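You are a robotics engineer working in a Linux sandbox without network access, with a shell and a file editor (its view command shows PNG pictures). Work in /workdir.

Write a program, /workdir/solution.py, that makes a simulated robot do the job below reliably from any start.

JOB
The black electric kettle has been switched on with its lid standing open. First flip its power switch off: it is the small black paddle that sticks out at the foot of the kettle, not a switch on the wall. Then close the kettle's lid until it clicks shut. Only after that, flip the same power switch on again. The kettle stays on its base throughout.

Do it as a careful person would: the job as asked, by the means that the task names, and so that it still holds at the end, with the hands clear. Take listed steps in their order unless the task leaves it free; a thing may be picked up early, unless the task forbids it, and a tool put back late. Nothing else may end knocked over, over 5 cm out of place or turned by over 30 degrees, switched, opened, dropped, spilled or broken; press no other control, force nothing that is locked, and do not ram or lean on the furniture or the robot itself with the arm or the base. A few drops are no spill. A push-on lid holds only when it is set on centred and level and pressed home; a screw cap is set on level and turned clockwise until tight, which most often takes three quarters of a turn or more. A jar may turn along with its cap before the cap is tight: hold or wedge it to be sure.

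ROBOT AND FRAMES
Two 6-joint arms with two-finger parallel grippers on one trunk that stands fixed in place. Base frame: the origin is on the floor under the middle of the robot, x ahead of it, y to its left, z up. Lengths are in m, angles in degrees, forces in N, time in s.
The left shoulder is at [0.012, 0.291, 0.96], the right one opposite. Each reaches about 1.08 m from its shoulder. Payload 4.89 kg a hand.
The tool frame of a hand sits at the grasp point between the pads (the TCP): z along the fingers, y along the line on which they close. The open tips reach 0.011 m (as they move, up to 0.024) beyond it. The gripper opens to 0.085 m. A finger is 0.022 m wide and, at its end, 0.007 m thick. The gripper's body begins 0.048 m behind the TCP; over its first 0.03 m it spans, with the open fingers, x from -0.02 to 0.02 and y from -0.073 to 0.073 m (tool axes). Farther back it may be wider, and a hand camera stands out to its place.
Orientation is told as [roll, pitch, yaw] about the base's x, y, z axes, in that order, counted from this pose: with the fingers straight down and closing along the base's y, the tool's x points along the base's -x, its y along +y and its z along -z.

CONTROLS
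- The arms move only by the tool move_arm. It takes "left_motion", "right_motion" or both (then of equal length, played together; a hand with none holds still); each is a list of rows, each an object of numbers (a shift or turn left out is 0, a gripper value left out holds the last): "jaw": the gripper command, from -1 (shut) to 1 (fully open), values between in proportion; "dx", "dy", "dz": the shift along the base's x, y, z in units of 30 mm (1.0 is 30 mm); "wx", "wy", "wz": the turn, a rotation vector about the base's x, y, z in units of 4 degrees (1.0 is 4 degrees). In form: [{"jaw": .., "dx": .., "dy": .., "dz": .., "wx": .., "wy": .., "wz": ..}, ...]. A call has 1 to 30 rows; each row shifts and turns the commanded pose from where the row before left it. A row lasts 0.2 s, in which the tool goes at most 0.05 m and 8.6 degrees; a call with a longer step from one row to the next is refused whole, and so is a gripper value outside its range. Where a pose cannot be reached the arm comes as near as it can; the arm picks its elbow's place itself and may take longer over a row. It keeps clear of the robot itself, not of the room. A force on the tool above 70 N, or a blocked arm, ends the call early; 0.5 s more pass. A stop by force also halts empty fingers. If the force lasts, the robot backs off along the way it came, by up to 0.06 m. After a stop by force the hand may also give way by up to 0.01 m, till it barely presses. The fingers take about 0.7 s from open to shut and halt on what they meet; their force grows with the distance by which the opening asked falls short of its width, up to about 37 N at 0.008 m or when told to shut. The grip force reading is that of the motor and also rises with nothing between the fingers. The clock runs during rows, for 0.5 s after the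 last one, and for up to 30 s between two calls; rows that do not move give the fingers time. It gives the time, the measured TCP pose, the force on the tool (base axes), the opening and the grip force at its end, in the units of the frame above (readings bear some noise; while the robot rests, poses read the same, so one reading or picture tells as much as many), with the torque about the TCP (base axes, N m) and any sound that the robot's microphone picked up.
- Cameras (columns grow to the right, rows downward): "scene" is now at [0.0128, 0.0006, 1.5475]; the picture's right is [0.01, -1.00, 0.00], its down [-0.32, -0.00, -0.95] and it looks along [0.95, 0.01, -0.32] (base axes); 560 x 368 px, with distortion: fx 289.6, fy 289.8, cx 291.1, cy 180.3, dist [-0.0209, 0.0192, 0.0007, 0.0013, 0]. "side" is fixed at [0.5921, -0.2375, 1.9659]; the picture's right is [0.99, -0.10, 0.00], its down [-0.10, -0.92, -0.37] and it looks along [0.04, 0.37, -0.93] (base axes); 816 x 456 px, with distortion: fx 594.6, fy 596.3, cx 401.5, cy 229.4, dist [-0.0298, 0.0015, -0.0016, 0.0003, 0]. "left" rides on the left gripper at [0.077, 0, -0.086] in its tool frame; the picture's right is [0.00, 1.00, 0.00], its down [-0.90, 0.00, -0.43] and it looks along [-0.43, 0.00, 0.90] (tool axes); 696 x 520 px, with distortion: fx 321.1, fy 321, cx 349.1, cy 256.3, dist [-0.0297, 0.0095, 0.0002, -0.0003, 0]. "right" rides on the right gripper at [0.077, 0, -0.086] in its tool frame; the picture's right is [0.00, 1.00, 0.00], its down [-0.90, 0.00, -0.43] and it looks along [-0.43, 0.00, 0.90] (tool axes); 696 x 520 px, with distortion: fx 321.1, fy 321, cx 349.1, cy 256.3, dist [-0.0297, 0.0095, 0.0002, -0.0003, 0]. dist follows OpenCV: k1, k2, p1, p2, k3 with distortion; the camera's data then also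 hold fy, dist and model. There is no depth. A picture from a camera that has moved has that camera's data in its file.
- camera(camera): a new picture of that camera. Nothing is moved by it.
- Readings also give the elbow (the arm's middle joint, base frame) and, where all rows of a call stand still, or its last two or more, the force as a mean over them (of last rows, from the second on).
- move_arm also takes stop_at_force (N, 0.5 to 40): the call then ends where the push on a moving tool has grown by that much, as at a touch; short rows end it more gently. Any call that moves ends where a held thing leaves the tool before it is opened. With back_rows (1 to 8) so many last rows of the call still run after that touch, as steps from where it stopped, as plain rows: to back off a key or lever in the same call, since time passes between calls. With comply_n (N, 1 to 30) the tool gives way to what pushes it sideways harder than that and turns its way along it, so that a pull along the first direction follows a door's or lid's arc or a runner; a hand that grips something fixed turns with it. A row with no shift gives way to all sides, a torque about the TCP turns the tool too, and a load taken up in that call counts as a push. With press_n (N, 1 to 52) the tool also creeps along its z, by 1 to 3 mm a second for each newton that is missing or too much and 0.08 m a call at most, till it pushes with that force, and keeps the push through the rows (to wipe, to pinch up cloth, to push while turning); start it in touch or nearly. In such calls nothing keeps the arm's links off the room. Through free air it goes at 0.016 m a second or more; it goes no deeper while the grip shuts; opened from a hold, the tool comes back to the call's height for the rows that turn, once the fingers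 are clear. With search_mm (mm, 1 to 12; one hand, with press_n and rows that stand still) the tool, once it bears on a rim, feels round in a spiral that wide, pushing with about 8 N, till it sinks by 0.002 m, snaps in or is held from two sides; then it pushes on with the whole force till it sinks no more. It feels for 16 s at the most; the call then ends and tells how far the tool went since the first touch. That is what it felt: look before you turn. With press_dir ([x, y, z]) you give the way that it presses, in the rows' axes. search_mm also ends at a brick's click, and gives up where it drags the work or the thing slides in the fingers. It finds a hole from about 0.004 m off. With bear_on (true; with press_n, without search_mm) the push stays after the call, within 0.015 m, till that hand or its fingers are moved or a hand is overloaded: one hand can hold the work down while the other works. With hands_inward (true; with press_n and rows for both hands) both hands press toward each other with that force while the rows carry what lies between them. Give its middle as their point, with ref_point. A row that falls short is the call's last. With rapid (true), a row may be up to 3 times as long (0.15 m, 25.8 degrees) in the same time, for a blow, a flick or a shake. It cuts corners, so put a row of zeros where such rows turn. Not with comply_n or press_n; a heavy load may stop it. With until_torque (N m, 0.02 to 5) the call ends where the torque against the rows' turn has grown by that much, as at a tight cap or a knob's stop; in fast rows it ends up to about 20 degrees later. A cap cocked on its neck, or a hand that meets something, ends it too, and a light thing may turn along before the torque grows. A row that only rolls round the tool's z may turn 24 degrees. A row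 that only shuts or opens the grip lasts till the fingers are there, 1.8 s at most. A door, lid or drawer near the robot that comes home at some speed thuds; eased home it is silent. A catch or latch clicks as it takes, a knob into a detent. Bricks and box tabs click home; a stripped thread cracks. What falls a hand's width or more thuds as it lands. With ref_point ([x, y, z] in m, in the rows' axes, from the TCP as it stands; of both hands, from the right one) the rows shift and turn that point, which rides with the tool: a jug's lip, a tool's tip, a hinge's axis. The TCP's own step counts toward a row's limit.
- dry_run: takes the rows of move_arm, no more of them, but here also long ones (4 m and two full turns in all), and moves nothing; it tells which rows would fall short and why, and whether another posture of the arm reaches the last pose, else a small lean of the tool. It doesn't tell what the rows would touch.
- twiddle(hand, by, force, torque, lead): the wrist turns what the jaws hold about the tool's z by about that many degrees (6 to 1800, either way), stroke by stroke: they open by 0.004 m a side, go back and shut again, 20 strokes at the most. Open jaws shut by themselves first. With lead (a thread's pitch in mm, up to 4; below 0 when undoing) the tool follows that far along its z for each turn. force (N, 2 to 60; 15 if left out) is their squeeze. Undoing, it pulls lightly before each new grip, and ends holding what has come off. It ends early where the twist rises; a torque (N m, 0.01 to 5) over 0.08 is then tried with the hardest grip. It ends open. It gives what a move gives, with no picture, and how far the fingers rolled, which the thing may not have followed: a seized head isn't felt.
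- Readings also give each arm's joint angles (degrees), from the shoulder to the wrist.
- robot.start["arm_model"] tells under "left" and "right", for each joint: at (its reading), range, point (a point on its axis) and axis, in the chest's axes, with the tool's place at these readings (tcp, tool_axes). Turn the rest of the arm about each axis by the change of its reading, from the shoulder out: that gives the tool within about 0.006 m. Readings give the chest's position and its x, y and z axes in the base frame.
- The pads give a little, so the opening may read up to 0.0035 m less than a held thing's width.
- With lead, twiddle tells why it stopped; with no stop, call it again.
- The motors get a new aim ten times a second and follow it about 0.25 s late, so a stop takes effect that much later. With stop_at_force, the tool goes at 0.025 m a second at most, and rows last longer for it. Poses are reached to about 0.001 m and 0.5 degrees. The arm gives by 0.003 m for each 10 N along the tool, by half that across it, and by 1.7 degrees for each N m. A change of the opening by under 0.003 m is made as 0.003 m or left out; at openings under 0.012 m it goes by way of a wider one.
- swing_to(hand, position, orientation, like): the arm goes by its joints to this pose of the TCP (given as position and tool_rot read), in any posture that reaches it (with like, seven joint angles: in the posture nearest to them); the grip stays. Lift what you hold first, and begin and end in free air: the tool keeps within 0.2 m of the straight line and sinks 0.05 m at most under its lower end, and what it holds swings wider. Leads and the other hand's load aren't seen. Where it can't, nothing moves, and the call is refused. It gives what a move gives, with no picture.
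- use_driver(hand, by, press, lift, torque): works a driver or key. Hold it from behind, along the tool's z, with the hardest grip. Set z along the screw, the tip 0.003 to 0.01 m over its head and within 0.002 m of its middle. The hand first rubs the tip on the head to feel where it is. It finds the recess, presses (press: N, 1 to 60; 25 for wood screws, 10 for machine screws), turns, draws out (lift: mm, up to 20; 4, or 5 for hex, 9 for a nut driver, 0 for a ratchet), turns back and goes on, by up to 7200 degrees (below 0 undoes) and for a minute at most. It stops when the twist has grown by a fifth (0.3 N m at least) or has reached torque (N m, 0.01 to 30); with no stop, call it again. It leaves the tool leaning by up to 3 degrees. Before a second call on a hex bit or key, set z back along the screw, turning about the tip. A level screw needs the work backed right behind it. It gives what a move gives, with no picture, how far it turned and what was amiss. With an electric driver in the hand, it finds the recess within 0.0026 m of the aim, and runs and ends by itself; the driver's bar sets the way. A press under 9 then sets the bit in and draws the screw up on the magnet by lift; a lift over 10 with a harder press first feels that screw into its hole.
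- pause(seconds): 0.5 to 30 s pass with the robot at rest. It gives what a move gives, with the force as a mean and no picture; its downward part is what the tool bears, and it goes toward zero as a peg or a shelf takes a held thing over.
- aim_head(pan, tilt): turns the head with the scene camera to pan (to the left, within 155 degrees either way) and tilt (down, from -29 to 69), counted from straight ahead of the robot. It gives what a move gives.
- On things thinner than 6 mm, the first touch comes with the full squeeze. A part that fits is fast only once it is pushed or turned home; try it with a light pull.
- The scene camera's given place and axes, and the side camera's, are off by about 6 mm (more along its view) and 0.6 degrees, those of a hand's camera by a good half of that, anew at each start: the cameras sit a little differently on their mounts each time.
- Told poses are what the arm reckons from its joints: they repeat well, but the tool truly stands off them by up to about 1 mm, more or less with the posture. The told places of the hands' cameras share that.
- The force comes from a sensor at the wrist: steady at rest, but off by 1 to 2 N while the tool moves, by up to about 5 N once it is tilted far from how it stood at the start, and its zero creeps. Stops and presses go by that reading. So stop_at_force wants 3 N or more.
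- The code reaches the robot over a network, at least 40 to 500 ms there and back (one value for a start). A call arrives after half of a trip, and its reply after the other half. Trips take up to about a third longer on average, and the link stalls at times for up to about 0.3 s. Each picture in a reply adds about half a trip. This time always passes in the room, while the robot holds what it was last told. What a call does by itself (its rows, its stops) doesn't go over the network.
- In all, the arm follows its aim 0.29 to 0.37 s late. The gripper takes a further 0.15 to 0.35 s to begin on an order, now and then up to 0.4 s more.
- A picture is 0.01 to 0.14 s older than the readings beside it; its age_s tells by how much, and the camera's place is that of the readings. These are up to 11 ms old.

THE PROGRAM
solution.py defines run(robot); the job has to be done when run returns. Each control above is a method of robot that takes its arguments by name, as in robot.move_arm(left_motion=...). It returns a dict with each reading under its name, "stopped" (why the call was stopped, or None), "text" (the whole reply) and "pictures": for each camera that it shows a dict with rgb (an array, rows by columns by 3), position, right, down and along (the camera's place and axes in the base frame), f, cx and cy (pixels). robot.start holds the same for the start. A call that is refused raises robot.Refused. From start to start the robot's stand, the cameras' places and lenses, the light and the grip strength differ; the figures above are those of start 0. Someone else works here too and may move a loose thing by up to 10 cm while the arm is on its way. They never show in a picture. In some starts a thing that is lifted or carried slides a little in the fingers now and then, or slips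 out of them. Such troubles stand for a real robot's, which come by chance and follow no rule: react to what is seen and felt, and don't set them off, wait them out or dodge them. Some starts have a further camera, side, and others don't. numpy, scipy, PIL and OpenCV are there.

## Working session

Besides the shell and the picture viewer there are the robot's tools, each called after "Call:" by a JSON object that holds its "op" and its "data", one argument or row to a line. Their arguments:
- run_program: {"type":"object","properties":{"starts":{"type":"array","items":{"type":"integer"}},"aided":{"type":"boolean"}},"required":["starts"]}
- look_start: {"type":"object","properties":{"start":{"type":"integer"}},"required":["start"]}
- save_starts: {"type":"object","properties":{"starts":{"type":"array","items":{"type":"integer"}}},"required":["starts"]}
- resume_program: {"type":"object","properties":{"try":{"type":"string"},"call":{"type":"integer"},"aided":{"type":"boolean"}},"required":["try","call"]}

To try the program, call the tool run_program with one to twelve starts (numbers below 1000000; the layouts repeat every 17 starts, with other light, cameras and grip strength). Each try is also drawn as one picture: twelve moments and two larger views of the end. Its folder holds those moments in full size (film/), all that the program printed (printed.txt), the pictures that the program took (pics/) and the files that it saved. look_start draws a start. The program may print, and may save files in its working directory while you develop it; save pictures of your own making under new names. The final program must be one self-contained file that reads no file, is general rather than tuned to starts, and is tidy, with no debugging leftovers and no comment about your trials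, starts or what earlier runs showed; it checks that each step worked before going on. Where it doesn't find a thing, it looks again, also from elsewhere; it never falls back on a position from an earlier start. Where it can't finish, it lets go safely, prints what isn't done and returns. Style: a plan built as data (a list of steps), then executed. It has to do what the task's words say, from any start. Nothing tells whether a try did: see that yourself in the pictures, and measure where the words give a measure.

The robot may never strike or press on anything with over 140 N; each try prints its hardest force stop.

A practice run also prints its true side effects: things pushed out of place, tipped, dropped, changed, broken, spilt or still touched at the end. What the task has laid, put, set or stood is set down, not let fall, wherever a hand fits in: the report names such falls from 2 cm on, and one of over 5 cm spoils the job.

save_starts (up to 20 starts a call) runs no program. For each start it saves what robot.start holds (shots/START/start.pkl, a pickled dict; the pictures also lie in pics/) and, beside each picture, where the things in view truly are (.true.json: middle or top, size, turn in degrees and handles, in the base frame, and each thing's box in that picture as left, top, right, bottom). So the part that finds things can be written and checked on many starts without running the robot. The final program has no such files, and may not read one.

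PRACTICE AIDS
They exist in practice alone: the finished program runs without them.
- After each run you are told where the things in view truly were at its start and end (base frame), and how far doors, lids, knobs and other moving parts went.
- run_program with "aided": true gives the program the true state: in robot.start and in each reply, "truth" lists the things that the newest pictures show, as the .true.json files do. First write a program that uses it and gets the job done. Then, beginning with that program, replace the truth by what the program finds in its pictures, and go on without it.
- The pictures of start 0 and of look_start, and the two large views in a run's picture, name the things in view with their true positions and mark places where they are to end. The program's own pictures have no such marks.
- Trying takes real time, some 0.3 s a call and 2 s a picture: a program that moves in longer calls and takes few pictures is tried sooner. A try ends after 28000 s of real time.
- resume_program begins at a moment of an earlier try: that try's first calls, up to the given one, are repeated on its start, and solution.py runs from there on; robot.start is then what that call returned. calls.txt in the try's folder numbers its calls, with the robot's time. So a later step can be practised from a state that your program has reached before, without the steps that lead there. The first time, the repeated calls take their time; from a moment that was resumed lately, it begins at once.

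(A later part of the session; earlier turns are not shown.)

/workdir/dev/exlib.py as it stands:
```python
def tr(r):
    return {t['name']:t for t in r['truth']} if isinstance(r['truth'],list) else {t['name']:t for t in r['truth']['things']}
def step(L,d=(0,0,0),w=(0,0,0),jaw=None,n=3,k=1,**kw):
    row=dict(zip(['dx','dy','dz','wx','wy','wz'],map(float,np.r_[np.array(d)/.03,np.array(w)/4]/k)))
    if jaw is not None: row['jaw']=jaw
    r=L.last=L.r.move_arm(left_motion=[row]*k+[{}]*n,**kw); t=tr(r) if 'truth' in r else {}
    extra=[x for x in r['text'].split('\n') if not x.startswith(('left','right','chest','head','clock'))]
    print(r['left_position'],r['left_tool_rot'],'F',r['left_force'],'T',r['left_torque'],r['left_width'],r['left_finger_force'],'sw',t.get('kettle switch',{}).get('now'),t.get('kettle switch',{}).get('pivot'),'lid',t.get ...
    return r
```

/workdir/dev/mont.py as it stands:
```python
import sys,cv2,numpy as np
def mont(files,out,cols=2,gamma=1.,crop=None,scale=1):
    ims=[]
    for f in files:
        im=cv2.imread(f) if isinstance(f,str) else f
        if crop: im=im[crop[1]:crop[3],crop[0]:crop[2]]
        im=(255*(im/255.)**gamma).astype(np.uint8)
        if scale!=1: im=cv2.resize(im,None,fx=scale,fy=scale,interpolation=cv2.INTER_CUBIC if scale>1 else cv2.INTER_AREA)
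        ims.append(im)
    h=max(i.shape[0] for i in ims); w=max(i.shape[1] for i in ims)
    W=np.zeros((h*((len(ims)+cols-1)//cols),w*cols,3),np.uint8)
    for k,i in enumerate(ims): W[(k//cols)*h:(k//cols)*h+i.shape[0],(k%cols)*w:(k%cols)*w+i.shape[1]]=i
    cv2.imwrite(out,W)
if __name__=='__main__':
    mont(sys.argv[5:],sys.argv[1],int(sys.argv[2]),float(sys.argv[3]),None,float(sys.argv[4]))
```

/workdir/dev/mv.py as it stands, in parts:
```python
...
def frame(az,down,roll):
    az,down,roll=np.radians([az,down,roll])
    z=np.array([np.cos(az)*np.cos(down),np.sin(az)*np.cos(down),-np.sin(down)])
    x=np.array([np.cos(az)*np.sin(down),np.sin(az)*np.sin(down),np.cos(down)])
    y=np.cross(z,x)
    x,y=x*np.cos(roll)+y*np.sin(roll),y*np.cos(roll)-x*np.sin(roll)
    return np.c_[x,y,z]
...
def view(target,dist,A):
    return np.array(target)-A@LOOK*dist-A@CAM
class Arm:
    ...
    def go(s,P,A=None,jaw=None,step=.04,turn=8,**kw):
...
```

```bash
cd /workdir; d=$(ls -d runs/*_start0 | tail -1); head -16 $d/printed.txt | cut -c1-220; f=($(ls $d/pics/*left.png)); echo ${#f[@]}; python3 dev/mont.py pics/m3.png 3 0.6 0.75 ${f[@]:1:9}
```

```text
go [0.6  0.15 1.15] -> [0.5995, 0.1507, 1.1493] [0.0, -29.7, -30.2] F [-0.3, -0.5, 0.0] q [9.5, -1.2, 0.0, 101.9, 128.8, 79.9, -18.2] w 0.0471 None [] []
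go [0.8316 0.0627 0.9957] -> [0.8317, 0.0627, 0.9961] [0.0, -35.3, -59.9] F [-1.2, 0.1, 0.3] q [8.2, 39.2, 0.0, 71.0, 133.9, 63.0, -46.0] w 0.0471 None [] []
[0.8319, 0.0629, 0.9956] [0.1, -35.4, -59.8] F [-1.0, -0.3, 0.1] T [0.03, -0.08, 0.12] 0.0471 0.0 sw 14.0 [0.873, -0.009, 0.949] lid 81.9 [0.845, -0.073, 1.125] [] []
go [0.8488 0.0329 0.9466] -> [0.8483, 0.0323, 0.9471] [0.4, -34.9, -60.0] F [-1.3, -0.6, -0.1] q [10.4, 45.5, 0.0, 67.6, 137.7, 64.4, -43.8] w 0.0471 None [] []
[0.8487, 0.032, 0.9462] [-0.1, -34.6, -59.8] F [-1.1, -0.3, -0.1] T [0.03, -0.08, 0.13] 0.0471 0.1 sw 14.0 [0.873, -0.009, 0.949] lid 81.9 [0.845, -0.073, 1.125] [] []
[0.8487, 0.032, 0.9462] [-0.1, -34.6, -59.8] F [-1.4, -0.3, -0.2] T [0.02, -0.12, 0.17] 0.0293 0.0 sw 14.0 [0.873, -0.009, 0.949] lid 81.9 [0.845, -0.073, 1.125] [] []
[0.849, 0.0323, 0.9464] [-0.1, -34.6, -59.8] F [-1.1, -0.4, -0.5] T [0.15, -0.36, 0.2] 0.026 36.8 sw 14.0 [0.873, -0.01, 0.949] lid 81.9 [0.845, -0.074, 1.125] [] []
[0.849, 0.032, 0.9474] [-0.1, -34.0, -59.8] F [-1.3, -0.1, 0.1] T [0.04, -0.12, 0.1] 0.026 36.7 sw 13.6 [0.873, -0.01, 0.949] lid 81.9 [0.846, -0.074, 1.125] [] []
[0.8485, 0.0322, 0.948] [-0.1, -33.1, -59.7] F [1.5, -0.8, -0.4] T [-0.09, -0.07, 0.17] 0.026 37.3 sw 12.7 [0.873, -0.01, 0.949] lid 81.9 [0.846, -0.074, 1.125] [] []
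[0.8483, 0.032, 0.9489] [-0.1, -32.1, -59.7] F [-2.0, 1.2, -1.2] T [-0.23, 0.13, 0.05] 0.026 36.3 sw 11.8 [0.873, -0.01, 0.949] lid 81.9 [0.846, -0.074, 1.125] [] []
[0.8486, 0.032, 0.9496] [-0.1, -31.1, -59.7] F [-2.1, 0.8, -1.5] T [-0.05, -0.09, 0.12] 0.026 37.3 sw 10.7 [0.873, -0.01, 0.949] lid 81.9 [0.846, -0.074, 1.125] [] []
[0.8486, 0.0321, 0.9504] [-0.1, -30.0, -59.7] F [-1.6, 0.2, -2.0] T [0.01, -0.03, 0.1] 0.026 36.8 sw 9.6 [0.873, -0.01, 0.949] lid 81.9 [0.846, -0.074, 1.125] [] []
[0.8484, 0.0321, 0.9513] [-0.1, -28.9, -59.7] F [-1.8, 0.5, -1.7] T [0.12, -0.16, 0.05] 0.026 36.6 sw 8.3 [0.873, -0.01, 0.949] lid 81.9 [0.846, -0.074, 1.125] [] []
[0.8486, 0.0318, 0.9521] [0.0, -27.7, -59.8] F [-0.1, 0.0, -2.1] T [0.04, -0.14, 0.18] 0.026 37.0 sw 7.1 [0.873, -0.01, 0.949] lid 81.9 [0.845, -0.074, 1.125] [] []
[0.8486, 0.0317, 0.9529] [0.0, -26.8, -59.8] F [-1.6, 0.1, -0.3] T [0.17, -0.29, -0.02] 0.026 36.9 sw 6.1 [0.873, -0.01, 0.949] lid 81.9 [0.845, -0.074, 1.125] [] []
[0.8485, 0.032, 0.9535] [0.0, -25.7, -59.8] F [-1.8, 0.3, -0.6] T [0.17, -0.22, -0.01] 0.026 37.0 sw 4.8 [0.873, -0.01, 0.949] lid 81.9 [0.845, -0.073, 1.125] [] []
10
```

View /workdir/pics/m3.png

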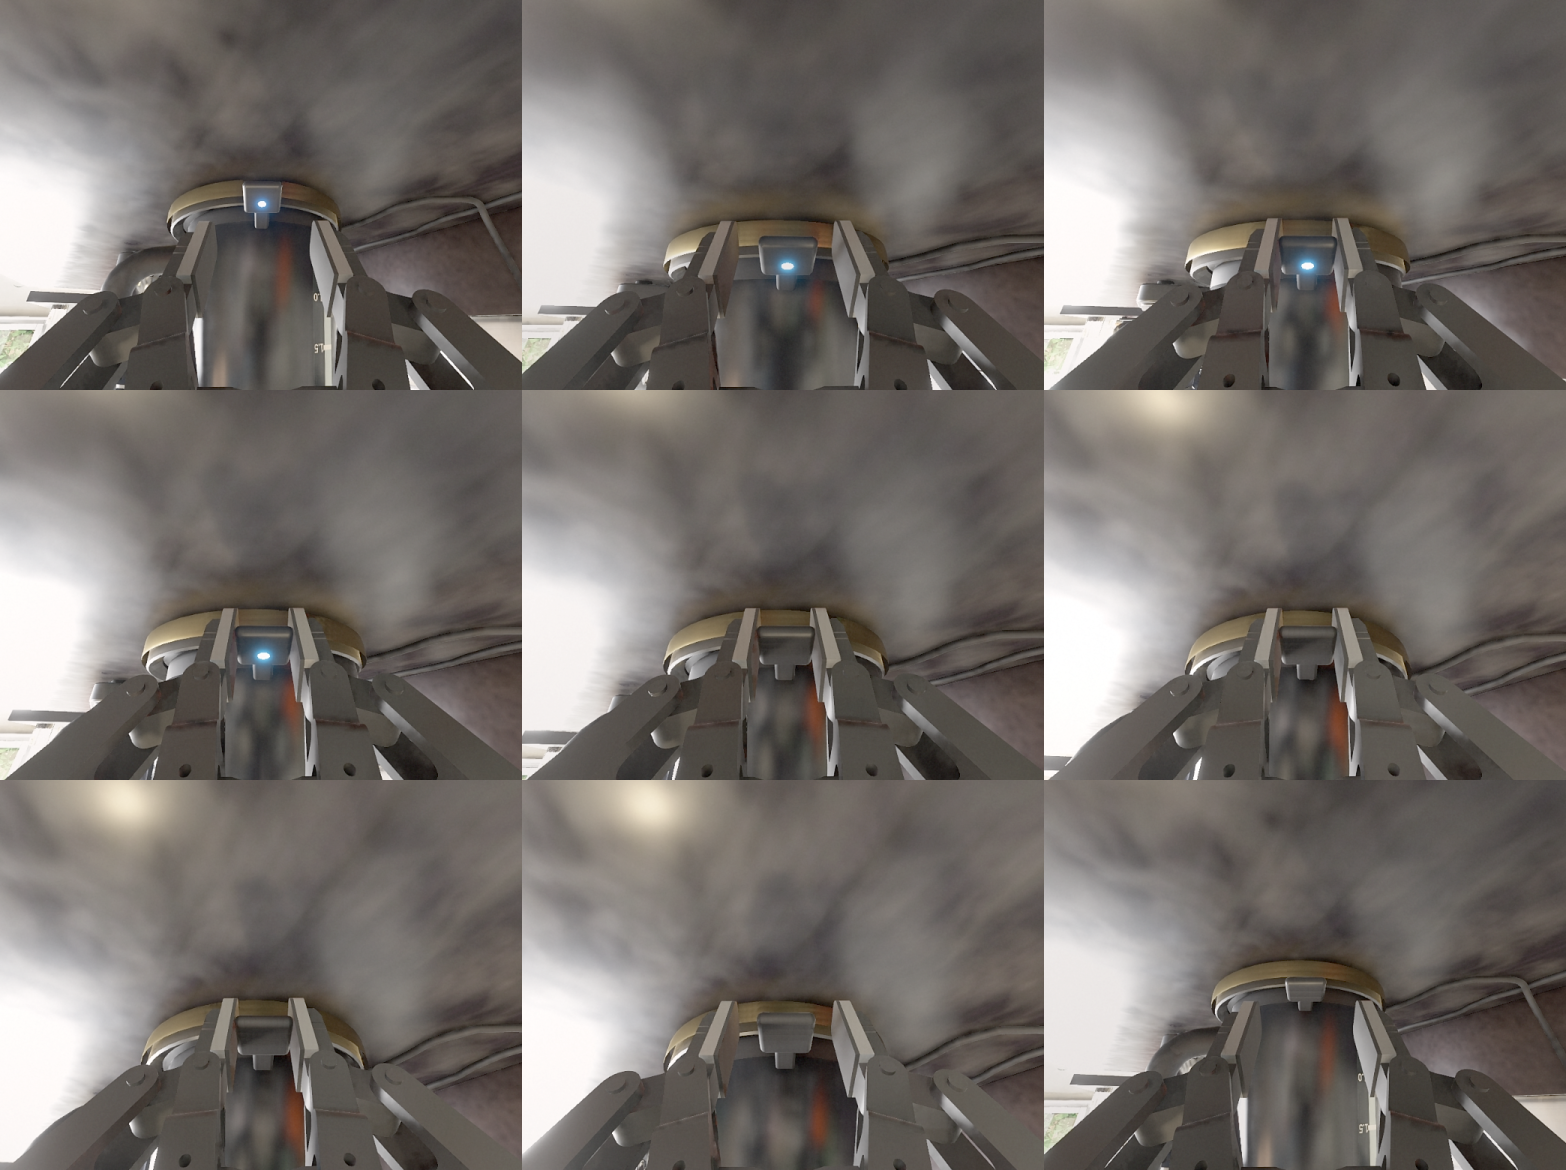

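```bash
cd /workdir; cat > dev/ex4.py <<'E'
def run(robot):
    L=Arm(robot,'left')
    L.last=robot.pause(seconds=.5)
    H=np.array([.845,-.073,1.125]); f=np.array([1.,0,0]); Z=np.array([0,0,1.])
    def pose(phi,rho=.078):
        A=frame(0,np.interp(phi,[10,100],[48,25]),180)
        return H+rho*(f*np.cos(np.radians(phi))+Z*np.sin(np.radians(phi)))-A[:,2]*.02,A
    L.go([.74,.12,1.08],frame(-40,50,180),jaw=.2)
    P,A=pose(105)
    L.go(P-f*.12,A); robot.camera(camera='left')
    L.go(P,A); step(L); robot.camera(camera='left')
    for phi in list(range(100,20,-8)):
        P,A=pose(phi); L.r=robot
        p,a=L.pose(); step(L,P-p,np.degrees(Rot.from_matrix(A@a.T).as_rotvec()),k=2)
        if phi in (68,44): robot.camera(camera='left')
    robot.camera(camera='left')
    for i in range(30):
        r=step(L,[0,0,-.0015])
        if r['left_force'][2]>20: break
    robot.camera(camera='left');robot.camera(camera='scene')
    step(L,[0,0,.02],k=3); step(L,[-.1,0,.03],k=5); robot.camera(camera='left')
E
cat dev/mv.py dev/exlib.py dev/ex4.py > solution.py; tail -3 runs/006_start0/calls.txt
```

```text
35 42.5 s move_arm
36 43.9 s move_arm
37 44.0 s camera
```

Call:
{"op": "resume_program", "data": {
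  "try": "006_start0",
  "call": 37,
  "aided": true
}}

```text
start 0: the program ran to its end; ended at 109 s after 49 calls; force stops 0; side effects: none; picture: runs/007_start0/film.png
truly, at the start (base frame, m): kettle switch middle [0.854, 0.024, 0.94], turned to 14.0 degrees (shut 0.0, open 14.0); kettle lid middle [0.853, -0.074, 1.183], turned to 81.9 degrees (shut 0.0, open 82.0)
truly, at the end (base frame, m): kettle switch middle [0.853, 0.024, 0.949], turned to 0.0 degrees (shut 0.0, open 14.0); kettle lid middle [0.903, -0.074, 1.125], turned to -0.0 degrees (shut 0.0, open 82.0); brew head clamp lever middle [0.855, -0.263, 1.182], turned to 0.0 degrees (shut 0.0, open 80.0); electric kettle middle [0.876, -0.073, 1.024], turned 180.0 degrees; coffee filter holder middle [0.897, -0.339, 1.234], turned 80.0 degrees; kettle base middle [0.905, -0.078, 0.921], turned 90.0 degrees; brew head seal middle [0.84, -0.353, 1.103], slid to 0.0 (shut 0.0, open 0.012); espresso machine middle [0.925, -0.353, 1.062], turned -90.0 degrees; steel frothing jug middle [0.836, -0.333, 0.993], turned -90.0 degrees; kettle plug middle [1.12, 0.072, 1.166], turned -90.0 degrees; kettle cord middle [1.07, 0.051, 0.974]; water tank middle [1.027, -0.353, 1.07], turned -90.0 degrees; espresso machine cord middle [1.098, -0.017, 0.949]; espresso machine plug middle [1.12, 0.146, 1.166], turned -90.0 degrees; steam wand middle [0.822, -0.447, 1.08], turned to 0.0 degrees (shut 0.0, open 55.0); espresso machine socket switch middle [1.129, 0.146, 1.204], turned to 14.0 degrees (shut 0.0, open 14.0)
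truly, parts that move: kettle switch turns from 0 (shut) to 14 (open) degrees: 14 at the start, 0 to 14 on the way, 0 at the end; kettle lid turns from 0 (shut) to 82 (open) degrees: 81.9 at the start, -0 to 81.9 on the way, -0 at the end; brew head clamp lever turns from 0 (shut) to 80 (open) degrees: 0 at the start, 0 to 0 on the way, 0 at the end; pan top drawer slides from 0 (shut) to 445 (open) mm: 0 at the start, 0 to 0 on the way, 0 at the end; brew head seal slides from 0 (shut) to 12 (open) mm: 0 at the start, 0 to 0 on the way, 0 at the end; steam wand turns from 0 (shut) to 55 (open) degrees: 0 at the start, 0 to 0 on the way, 0 at the end; kettle socket switch turns from 0 (shut) to 14 (open) degrees: 14 at the start, 14 to 14 on the way, 14 at the end; espresso machine socket switch turns from 0 (shut) to 14 (open) degrees: 14 at the start, 14 to 14 on the way, 14 at the end
0.846, -0.073, 1.125] [] []
[0.8992, -0.0729, 1.1581] [0.2, -46.6, 0.1] F [-0.5, -0.7, -0.2] T [0.11, -0.06, 0.07] 0.0507 0.1 sw 0.0 [0.873, -0.01, 0.949] lid 2.9 [0.846, -0.073, 1.125] [] []
[0.8988, -0.0733, 1.1571] [-0.1, -46.8, 0.4] F [0.2, 0.8, 2.3] T [0.03, -0.06, 0.08] 0.0507 0.0 sw 0.0 [0.873, -0.01, 0.949] lid 2.7 [0.846, -0.073, 1.125] [] []
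[0.899, -0.0735, 1.1567] [-0.3, -46.9, 0.5] F [0.3, 0.2, 3.8] T [0.02, -0.06, 0.1] 0.0507 0.0 sw 0.0 [0.873, -0.01, 0.949] lid 2.5 [0.846, -0.074, 1.125] [] []
[0.8989, -0.0735, 1.1564] [-0.6, -47.1, 0.8] F [1.3, 0.2, 6.8] T [-0.06, -0.1, 0.09] 0.0511 0.5 sw 0.0 [0.873, -0.01, 0.949] lid 2.3 [0.846, -0.073, 1.125] [] []
[0.8991, -0.0737, 1.1562] [-0.5, -47.2, 0.8] F [0.0, 0.0, 7.9] T [-0.05, -0.11, 0.09] 0.0511 0.8 sw 0.0 [0.873, -0.01, 0.949] lid 2.2 [0.846, -0.074, 1.125] [] []
[0.8988, -0.0735, 1.156] [-0.6, -47.3, 0.8] F [2.1, -0.1, 10.1] T [-0.07, -0.13, 0.1] 0.0511 1.0 sw 0.0 [0.873, -0.01, 0.949] lid 2.1 [0.845, -0.073, 1.125] [] []
[0.899, -0.0734, 1.1557] [-0.6, -47.3, 0.8] F [0.7, -0.1, 11.0] T [-0.05, -0.1, 0.11] 0.0511 1.1 sw 0.0 [0.873, -0.01, 0.949] lid 2.0 [0.846, -0.073, 1.125] [] []
[0.8991, -0.0734, 1.1537] [-0.7, -47.5, 0.9] F [3.2, -0.4, 11.8] T [-0.09, -0.18, 0.08] 0.0511 1.1 sw 0.0 [0.873, -0.01, 0.949] lid -0.0 [0.845, -0.073, 1.125] ['heard: click'] []
[0.8989, -0.0733, 1.1537] [-0.7, -47.6, 0.9] F [3.2, -0.4, 13.3] T [-0.1, -0.24, 0.07] 0.0511 1.3 sw 0.0 [0.872, -0.01, 0.949] lid -0.0 [0.845, -0.073, 1.125] [] []
[0.899, -0.0735, 1.1536] [-0.8, -47.7, 0.9] F [2.0, -0.6, 16.1] T [-0.08, -0.21, 0.06] 0.0511 1.4 sw 0.0 [0.872, -0.01, 0.949] lid -0.0 [0.845, -0.073, 1.125] [] []
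[0.8988, -0.0733, 1.1535] [-0.8, -47.8, 1.0] F [2.7, -0.4, 17.7] T [-0.12, -0.22, 0.02] 0.0517 1.7 sw 0.0 [0.872, -0.01, 0.949] lid -0.0 [0.845, -0.073, 1.125] [] []
[0.8988, -0.0734, 1.1534] [-0.8, -47.9, 1.0] F [2.9, -0.6, 19.2] T [-0.09, -0.22, 0.04] 0.0517 2.1 sw 0.0 [0.872, -0.01, 0.949] lid -0.0 [0.845, -0.073, 1.125] [] []
[0.8987, -0.0733, 1.1533] [-0.9, -48.0, 1.0] F [3.3, -0.7, 21.7] T [-0.08, -0.29, 0.03] 0.0517 2.9 sw 0.0 [0.872, -0.01, 0.949] lid -0.0 [0.845, -0.073, 1.125] [] []
[0.8989, -0.0737, 1.1595] [0.0, -46.8, 0.3] F [0.2, -0.1, -0.3] T [0.07, 0.01, 0.0] 0.0507 0.1 sw 0.0 [0.872, -0.01, 0.949] lid -0.0 [0.845, -0.073, 1.125] [] []
[0.8001, -0.0738, 1.1896] [0.0, -46.7, 0.3] F [-0.1, -0.4, -0.6] T [0.12, -0.08, 0.03] 0.0507 0.1 sw 0.0 [0.872, -0.01, 0.949] lid -0.0 [0.845, -0.073, 1.125] [] []
```

```bash
cd /workdir; d=$(ls -d runs/*_start0* | tail -1); echo $d; cat $d/printed.txt | cut -c1-200; f=($(ls $d/pics/*left.png)); echo ${#f[@]}; python3 dev/mont.py pics/m3.png 3 0.6 0.7 ${f[@]: -7} $(ls $d/pics/*scene.png | tail -1)
```

```text
runs/007_start0
go [0.74 0.12 1.08] -> [0.7406, 0.1198, 1.0801] [-0.1, -40.2, -40.1] F [-0.7, -0.7, -0.3] q [6.5, 19.0, 0.0, 94.1, 148.2, 69.0, -27.0] w 0.0507 None [] []
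go [ 0.6867 -0.073   1.2088] -> [0.6873, -0.0718, 1.2084] [-0.5, -64.9, 0.3] F [-0.5, -0.6, -0.2] q [38.1, 27.7, 0.0, 78.9, 165.9, 123.7, 18.5] w 0.0507 None [] []
go [ 0.8067 -0.073   1.2088] -> [0.8057, -0.074, 1.209] [-0.1, -64.9, 0.3] F [0.1, -0.5, -0.6] q [32.5, 40.1, 0.0, 58.8, 159.9, 119.3, 15.3] w 0.0507 None [] []
[0.8057, -0.074, 1.209] [-0.1, -64.9, 0.3] F [0.1, -0.6, -0.6] T [0.11, -0.06, 0.1] 0.0507 0.0 sw 0.0 [0.873, -0.01, 0.949] lid 81.8 [0.846, -0.073, 1.125] [] []
[0.8136, -0.0727, 1.2106] [-0.1, -64.9, 0.3] F [-0.4, -0.4, -0.3] T [0.08, -0.05, 0.06] 0.0507 0.0 sw 0.0 [0.873, -0.01, 0.949] lid 81.8 [0.846, -0.073, 1.125] [] []
[0.824, -0.0728, 1.212] [0.2, -63.2, -0.5] F [-0.3, -0.7, -0.4] T [0.12, -0.06, 0.11] 0.0507 0.2 sw 0.0 [0.873, -0.01, 0.949] lid 81.8 [0.846, -0.073, 1.125] [] []
[0.8356, -0.073, 1.2121] [-0.2, -60.8, 0.5] F [-0.2, -0.7, -0.5] T [0.11, -0.06, 0.1] 0.0507 0.1 sw 0.0 [0.873, -0.01, 0.949] lid 77.3 [0.846, -0.073, 1.125] [] []
[0.8464, -0.0732, 1.2107] [0.2, -58.9, -0.4] F [0.1, -0.7, -0.3] T [0.12, -0.01, 0.09] 0.0507 0.0 sw 0.0 [0.873, -0.01, 0.949] lid 2.9 [0.846, -0.073, 1.125] [] []
[0.8578, -0.0732, 1.2079] [0.5, -56.8, -0.6] F [-0.5, -0.7, -0.4] T [0.12, -0.08, 0.11] 0.0507 0.0 sw 0.0 [0.873, -0.01, 0.949] lid 2.9 [0.846, -0.073, 1.125] [] []
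[0.867, -0.073, 1.2047] [-0.3, -54.8, 0.2] F [-0.1, -0.6, -0.7] T [0.11, -0.09, 0.09] 0.0507 0.2 sw 0.0 [0.873, -0.01, 0.949] lid 2.9 [0.846, -0.073, 1.125] [] []
[0.8774, -0.0726, 1.1987] [0.0, -52.7, 0.2] F [0.2, -0.6, -0.7] T [0.1, -0.05, 0.08] 0.0507 0.0 sw 0.0 [0.873, -0.01, 0.949] lid 2.9 [0.846, -0.073, 1.125] [] []
[0.8858, -0.0733, 1.1915] [0.2, -51.1, 0.0] F [-0.5, -0.4, -0.7] T [0.09, -0.13, 0.06] 0.0507 0.1 sw 0.0 [0.873, -0.01, 0.949] lid 2.9 [0.846, -0.073, 1.125] [] []
[0.8929, -0.0728, 1.1841] [0.0, -48.1, -0.3] F [-0.3, -0.7, -0.7] T [0.14, -0.1, 0.09] 0.0507 0.0 sw 0.0 [0.873, -0.01, 0.949] lid 2.9 [0.846, -0.073, 1.125] [] []
[0.8993, -0.0736, 1.1754] [0.1, -47.1, 0.1] F [-0.6, -0.1, -0.4] T [0.08, -0.1, 0.02] 0.0507 0.0 sw 0.0 [0.873, -0.01, 0.949] lid 2.9 [0.846, -0.073, 1.125] [] []
[0.8993, -0.0737, 1.1742] [0.1, -47.1, 0.1] F [-0.3, -0.2, -0.1] T [0.08, -0.04, 0.03] 0.0507 0.0 sw 0.0 [0.873, -0.01, 0.949] lid 2.9 [0.846, -0.073, 1.125] [] []
[0.8991, -0.0736, 1.1725] [0.2, -46.6, 0.1] F [-0.2, -0.5, -0.3] T [0.1, -0.05, 0.08] 0.0507 0.2 sw 0.0 [0.873, -0.01, 0.949] lid 2.9 [0.846, -0.073, 1.125] [] []
[0.8991, -0.0736, 1.1709] [0.2, -46.6, 0.1] F [-0.2, -0.4, -0.4] T [0.09, -0.04, 0.07] 0.0507 0.1 sw 0.0 [0.873, -0.01, 0.949] lid 2.9 [0.846, -0.073, 1.125] [] []
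[0.8993, -0.0737, 1.1697] [0.2, -46.6, 0.1] F [-0.2, -0.7, -0.5] T [0.13, -0.07, 0.09] 0.0507 0.0 sw 0.0 [0.873, -0.01, 0.949] lid 2.9 [0.846, -0.073, 1.125] [] []
[0.8991, -0.0737, 1.1684] [0.2, -46.6, 0.1] F [0.3, -0.5, -0.3] T [0.09, 0.0, 0.08] 0.0507 0.0 sw 0.0 [0.873, -0.01, 0.949] lid 2.9 [0.846, -0.073, 1.125] [] []
[0.8992, -0.0737, 1.1669] [0.2, -46.6, 0.1] F [-0.2, -0.9, 0.0] T [0.14, -0.01, 0.12] 0.0507 0.0 sw 0.0 [0.873, -0.01, 0.949] lid 2.9 [0.846, -0.073, 1.125] [] []
[0.8992, -0.0736, 1.1649] [0.2, -46.6, 0.1] F [-0.3, -0.4, -0.3] T [0.09, -0.06, 0.06] 0.0507 0.1 sw 0.0 [0.873, -0.01, 0.949] lid 2.9 [0.846, -0.073, 1.125] [] []
[0.8991, -0.0736, 1.1639] [0.2, -46.6, 0.1] F [-0.4, -0.7, -0.1] T [0.11, -0.07, 0.07] 0.0507 0.0 sw 0.0 [0.873, -0.01, 0.949] lid 2.9 [0.846, -0.073, 1.125] [] []
[0.8991, -0.0737, 1.1619] [0.2, -46.6, 0.1] F [0.0, -0.4, 0.2] T [0.11, 0.02, 0.06] 0.0507 0.1 sw 0.0 [0.873, -0.01, 0.949] lid 2.9 [0.846, -0.073, 1.125] [] []
[0.899, -0.0738, 1.1609] [0.2, -46.6, 0.1] F [0.0, -0.2, -0.1] T [0.09, -0.02, 0.05] 0.0507 0.0 sw 0.0 [0.873, -0.01, 0.949] lid 2.9 [0.846, -0.073, 1.125] [] []
[0.8992, -0.0728, 1.1588] [0.2, -46.6, 0.1] F [0.0, -0.7, -0.1] T [0.1, 0.01, 0.09] 0.0507 0.1 sw 0.0 [0.873, -0.01, 0.949] lid 2.9 [0.846, -0.073, 1.125] [] []
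[0.8992, -0.0729, 1.1581] [0.2, -46.6, 0.1] F [-0.5, -0.7, -0.2] T [0.11, -0.06, 0.07] 0.0507 0.1 sw 0.0 [0.873, -0.01, 0.949] lid 2.9 [0.846, -0.073, 1.125] [] []
[0.8988, -0.0733, 1.1571] [-0.1, -46.8, 0.4] F [0.2, 0.8, 2.3] T [0.03, -0.06, 0.08] 0.0507 0.0 sw 0.0 [0.873, -0.01, 0.949] lid 2.7 [0.846, -0.073, 1.125] [] []
[0.899, -0.0735, 1.1567] [-0.3, -46.9, 0.5] F [0.3, 0.2, 3.8] T [0.02, -0.06, 0.1] 0.0507 0.0 sw 0.0 [0.873, -0.01, 0.949] lid 2.5 [0.846, -0.074, 1.125] [] []
[0.8989, -0.0735, 1.1564] [-0.6, -47.1, 0.8] F [1.3, 0.2, 6.8] T [-0.06, -0.1, 0.09] 0.0511 0.5 sw 0.0 [0.873, -0.01, 0.949] lid 2.3 [0.846, -0.073, 1.125] [] []
[0.8991, -0.0737, 1.1562] [-0.5, -47.2, 0.8] F [0.0, 0.0, 7.9] T [-0.05, -0.11, 0.09] 0.0511 0.8 sw 0.0 [0.873, -0.01, 0.949] lid 2.2 [0.846, -0.074, 1.125] [] []
[0.8988, -0.0735, 1.156] [-0.6, -47.3, 0.8] F [2.1, -0.1, 10.1] T [-0.07, -0.13, 0.1] 0.0511 1.0 sw 0.0 [0.873, -0.01, 0.949] lid 2.1 [0.845, -0.073, 1.125] [] []
[0.899, -0.0734, 1.1557] [-0.6, -47.3, 0.8] F [0.7, -0.1, 11.0] T [-0.05, -0.1, 0.11] 0.0511 1.1 sw 0.0 [0.873, -0.01, 0.949] lid 2.0 [0.846, -0.073, 1.125] [] []
[0.8991, -0.0734, 1.1537] [-0.7, -47.5, 0.9] F [3.2, -0.4, 11.8] T [-0.09, -0.18, 0.08] 0.0511 1.1 sw 0.0 [0.873, -0.01, 0.949] lid -0.0 [0.845, -0.073, 1.125] ['heard: click'] []
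[0.8989, -0.0733, 1.1537] [-0.7, -47.6, 0.9] F [3.2, -0.4, 13.3] T [-0.1, -0.24, 0.07] 0.0511 1.3 sw 0.0 [0.872, -0.01, 0.949] lid -0.0 [0.845, -0.073, 1.125] [] []
[0.899, -0.0735, 1.1536] [-0.8, -47.7, 0.9] F [2.0, -0.6, 16.1] T [-0.08, -0.21, 0.06] 0.0511 1.4 sw 0.0 [0.872, -0.01, 0.949] lid -0.0 [0.845, -0.073, 1.125] [] []
[0.8988, -0.0733, 1.1535] [-0.8, -47.8, 1.0] F [2.7, -0.4, 17.7] T [-0.12, -0.22, 0.02] 0.0517 1.7 sw 0.0 [0.872, -0.01, 0.949] lid -0.0 [0.845, -0.073, 1.125] [] []
[0.8988, -0.0734, 1.1534] [-0.8, -47.9, 1.0] F [2.9, -0.6, 19.2] T [-0.09, -0.22, 0.04] 0.0517 2.1 sw 0.0 [0.872, -0.01, 0.949] lid -0.0 [0.845, -0.073, 1.125] [] []
[0.8987, -0.0733, 1.1533] [-0.9, -48.0, 1.0] F [3.3, -0.7, 21.7] T [-0.08, -0.29, 0.03] 0.0517 2.9 sw 0.0 [0.872, -0.01, 0.949] lid -0.0 [0.845, -0.073, 1.125] [] []
[0.8989, -0.0737, 1.1595] [0.0, -46.8, 0.3] F [0.2, -0.1, -0.3] T [0.07, 0.01, 0.0] 0.0507 0.1 sw 0.0 [0.872, -0.01, 0.949] lid -0.0 [0.845, -0.073, 1.125] [] []
[0.8001, -0.0738, 1.1896] [0.0, -46.7, 0.3] F [-0.1, -0.4, -0.6] T [0.12, -0.08, 0.03] 0.0507 0.1 sw 0.0 [0.872, -0.01, 0.949] lid -0.0 [0.845, -0.073, 1.125] [] []
8
```

View /workdir/pics/m3.png

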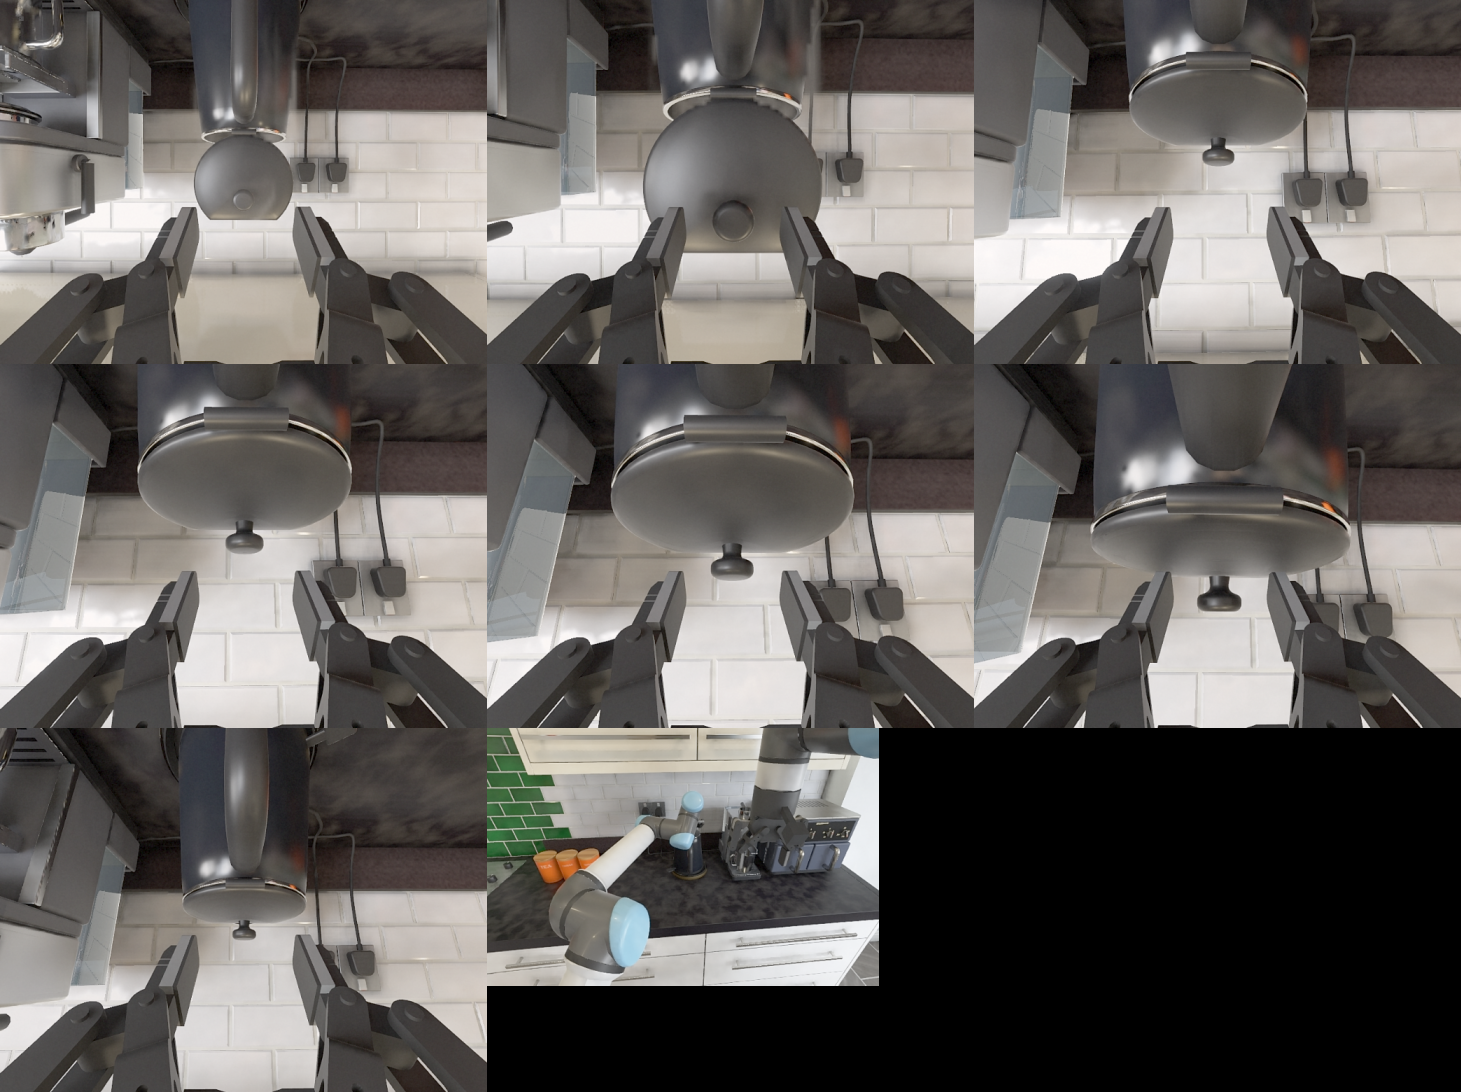

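```bash
cd /workdir; cat > dev/ex5.py <<'E'
Z=np.array([0,0,1.])
def run(robot):
    L=Arm(robot,'left'); Rr=Arm(robot,'right'); shots=[]
    def go(P,A=None,jaw=None,step=.04,turn=8,still=2,**kw):
        rows=L.rows(P,A,jaw,step,turn)+[{}]*still
        r=L.last=robot.move_arm(left_motion=rows,**kw); note(r); return r
    def note(r):
        t=tr(r); ex=[x[:60] for x in r['text'].split('\n') if not x.startswith(('left','right','chest','head','clock'))]
        print(r['clock'],r['left_position'],'F',r['left_force'],r['left_width'],'sw',t.get('kettle switch',{}).get('now'),t.get('kettle switch',{}).get('pivot'),'lid',t.get('kettle lid',{}).get('now'),ex)
    def pic(tag):
        r=robot.camera(camera='left'); shots.append(dict(tag=tag,cam=r['pictures']['left'],truth=tr(r),pose=L.pose(),width=L.last['left_width'])); return tr(r)
    t0=tr(robot.start)
    L.last=robot.move_arm(right_motion=Rr.rows([.30,-.42,1.33],None))
    go([.45,.22,1.25],frame(-12,55,180)); pic('s1')
    go([.47,.02,1.20],frame(0,55,180)); t=pic('s2')
    pv=np.array(t['kettle switch']['pivot']); u=np.array([-.5,.866,0]); ax=np.cross(u,Z)
    lamp=pv+u*.037-Z*.007
    tgt=lamp+Z*.07
    A=frame(0,40,180); go(view(tgt,.32,A),A); pic('k1')
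    A=frame(-55,50,180); go(view(tgt,.32,A),A); pic('k2')
    def flip(a0,a1,tag):
        t=tr(L.last); pv=np.array(t['kettle switch']['pivot'])
        A=frame(-60,69-a0,180)
        P=pv+.044*(u*np.cos(np.radians(a0))-Z*np.sin(np.radians(a0)))-A[:,2]*.010
        go(P-A[:,2]*.13,A,jaw=1); pic(tag+'_far')
        go(P-A[:,2]*.05,A); pic(tag+'_near')
        go(P-A[:,2]*.03,A,jaw=.1)
        go(P,A,stop_at_force=5,step=.005); pic(tag+'_at')
        step(L,jaw=-.3); step(L,jaw=-1)
        step(L,w=ax*(a0-a1),k=7,ref_point=list(pv-L.pose()[0]))
        step(L,jaw=.1)
        p,a=L.pose(); go(p-a[:,2]*.05,a); go(p-a[:,2]*.07,a,jaw=1); pic(tag+'_after')
    flip(14,0,'off')
    H=np.array(tr(L.last)['kettle lid']['pivot']) if 'kettle lid' in tr(L.last) else pv+[-.028,-.064,.176]; f=np.array([1.,0,0])
    def pose(phi,rho=.078):
        A=frame(0,np.interp(phi,[10,100],[50,28]),180)
        return H+rho*(f*np.cos(np.radians(phi))+Z*np.sin(np.radians(phi)))-A[:,2]*.02,A
    C=H+f*.06-Z*.05
    A=frame(-50,48,180); go(view(C,.36,A),A); pic('lid_side')
    A=frame(0,42,180); go(view(C,.36,A),A); pic('lid_front')
    P,A=pose(110)
    go(P-f*.08,A,jaw=.2); pic('lid_near')
    go(P,A)
    rows=[]; p,a=L.pose()
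    for phi in range(105,20,-5):
        P,A=pose(phi); rows.append(dict(zip(['dx','dy','dz','wx','wy','wz'],map(float,np.r_[(P-p)/.03,np.degrees(Rot.from_matrix(A@a.T).as_rotvec())/4])))); p,a=P,A
    L.last=robot.move_arm(left_motion=rows,stop_at_force=6); note(L.last)
    go(p-Z*.04,a,step=.002,stop_at_force=4,still=0); step(L)
    for i in range(10):
        r=step(L,-Z*.0015)
        if 'click' in r['text'] or r['left_force'][2]>30: break
    step(L,Z*.03,k=3); step(L,[-.1,0,.02],k=4)
    A=frame(0,42,180); go(view(C,.36,A),A,jaw=1); pic('shut_front')
    A=frame(-50,48,180); go(view(C,.36,A),A); pic('shut_side')
    flip(0,14,'on')
    A=frame(-50,48,180); go(view(C,.40,A),A); pic('end')
    t=tr(L.last)
    for k in t:
        if k in t0 and 'centre' in t[k] and np.linalg.norm(np.subtract(t[k]['centre'],t0[k]['centre']))>.003: print('moved',k,t0[k]['centre'],t[k]['centre'])
    pickle.dump(shots,open('shots.pkl','wb'))
E
cat dev/mv.py dev/exlib.py dev/ex5.py > solution.py
```

```text
(no output)
```

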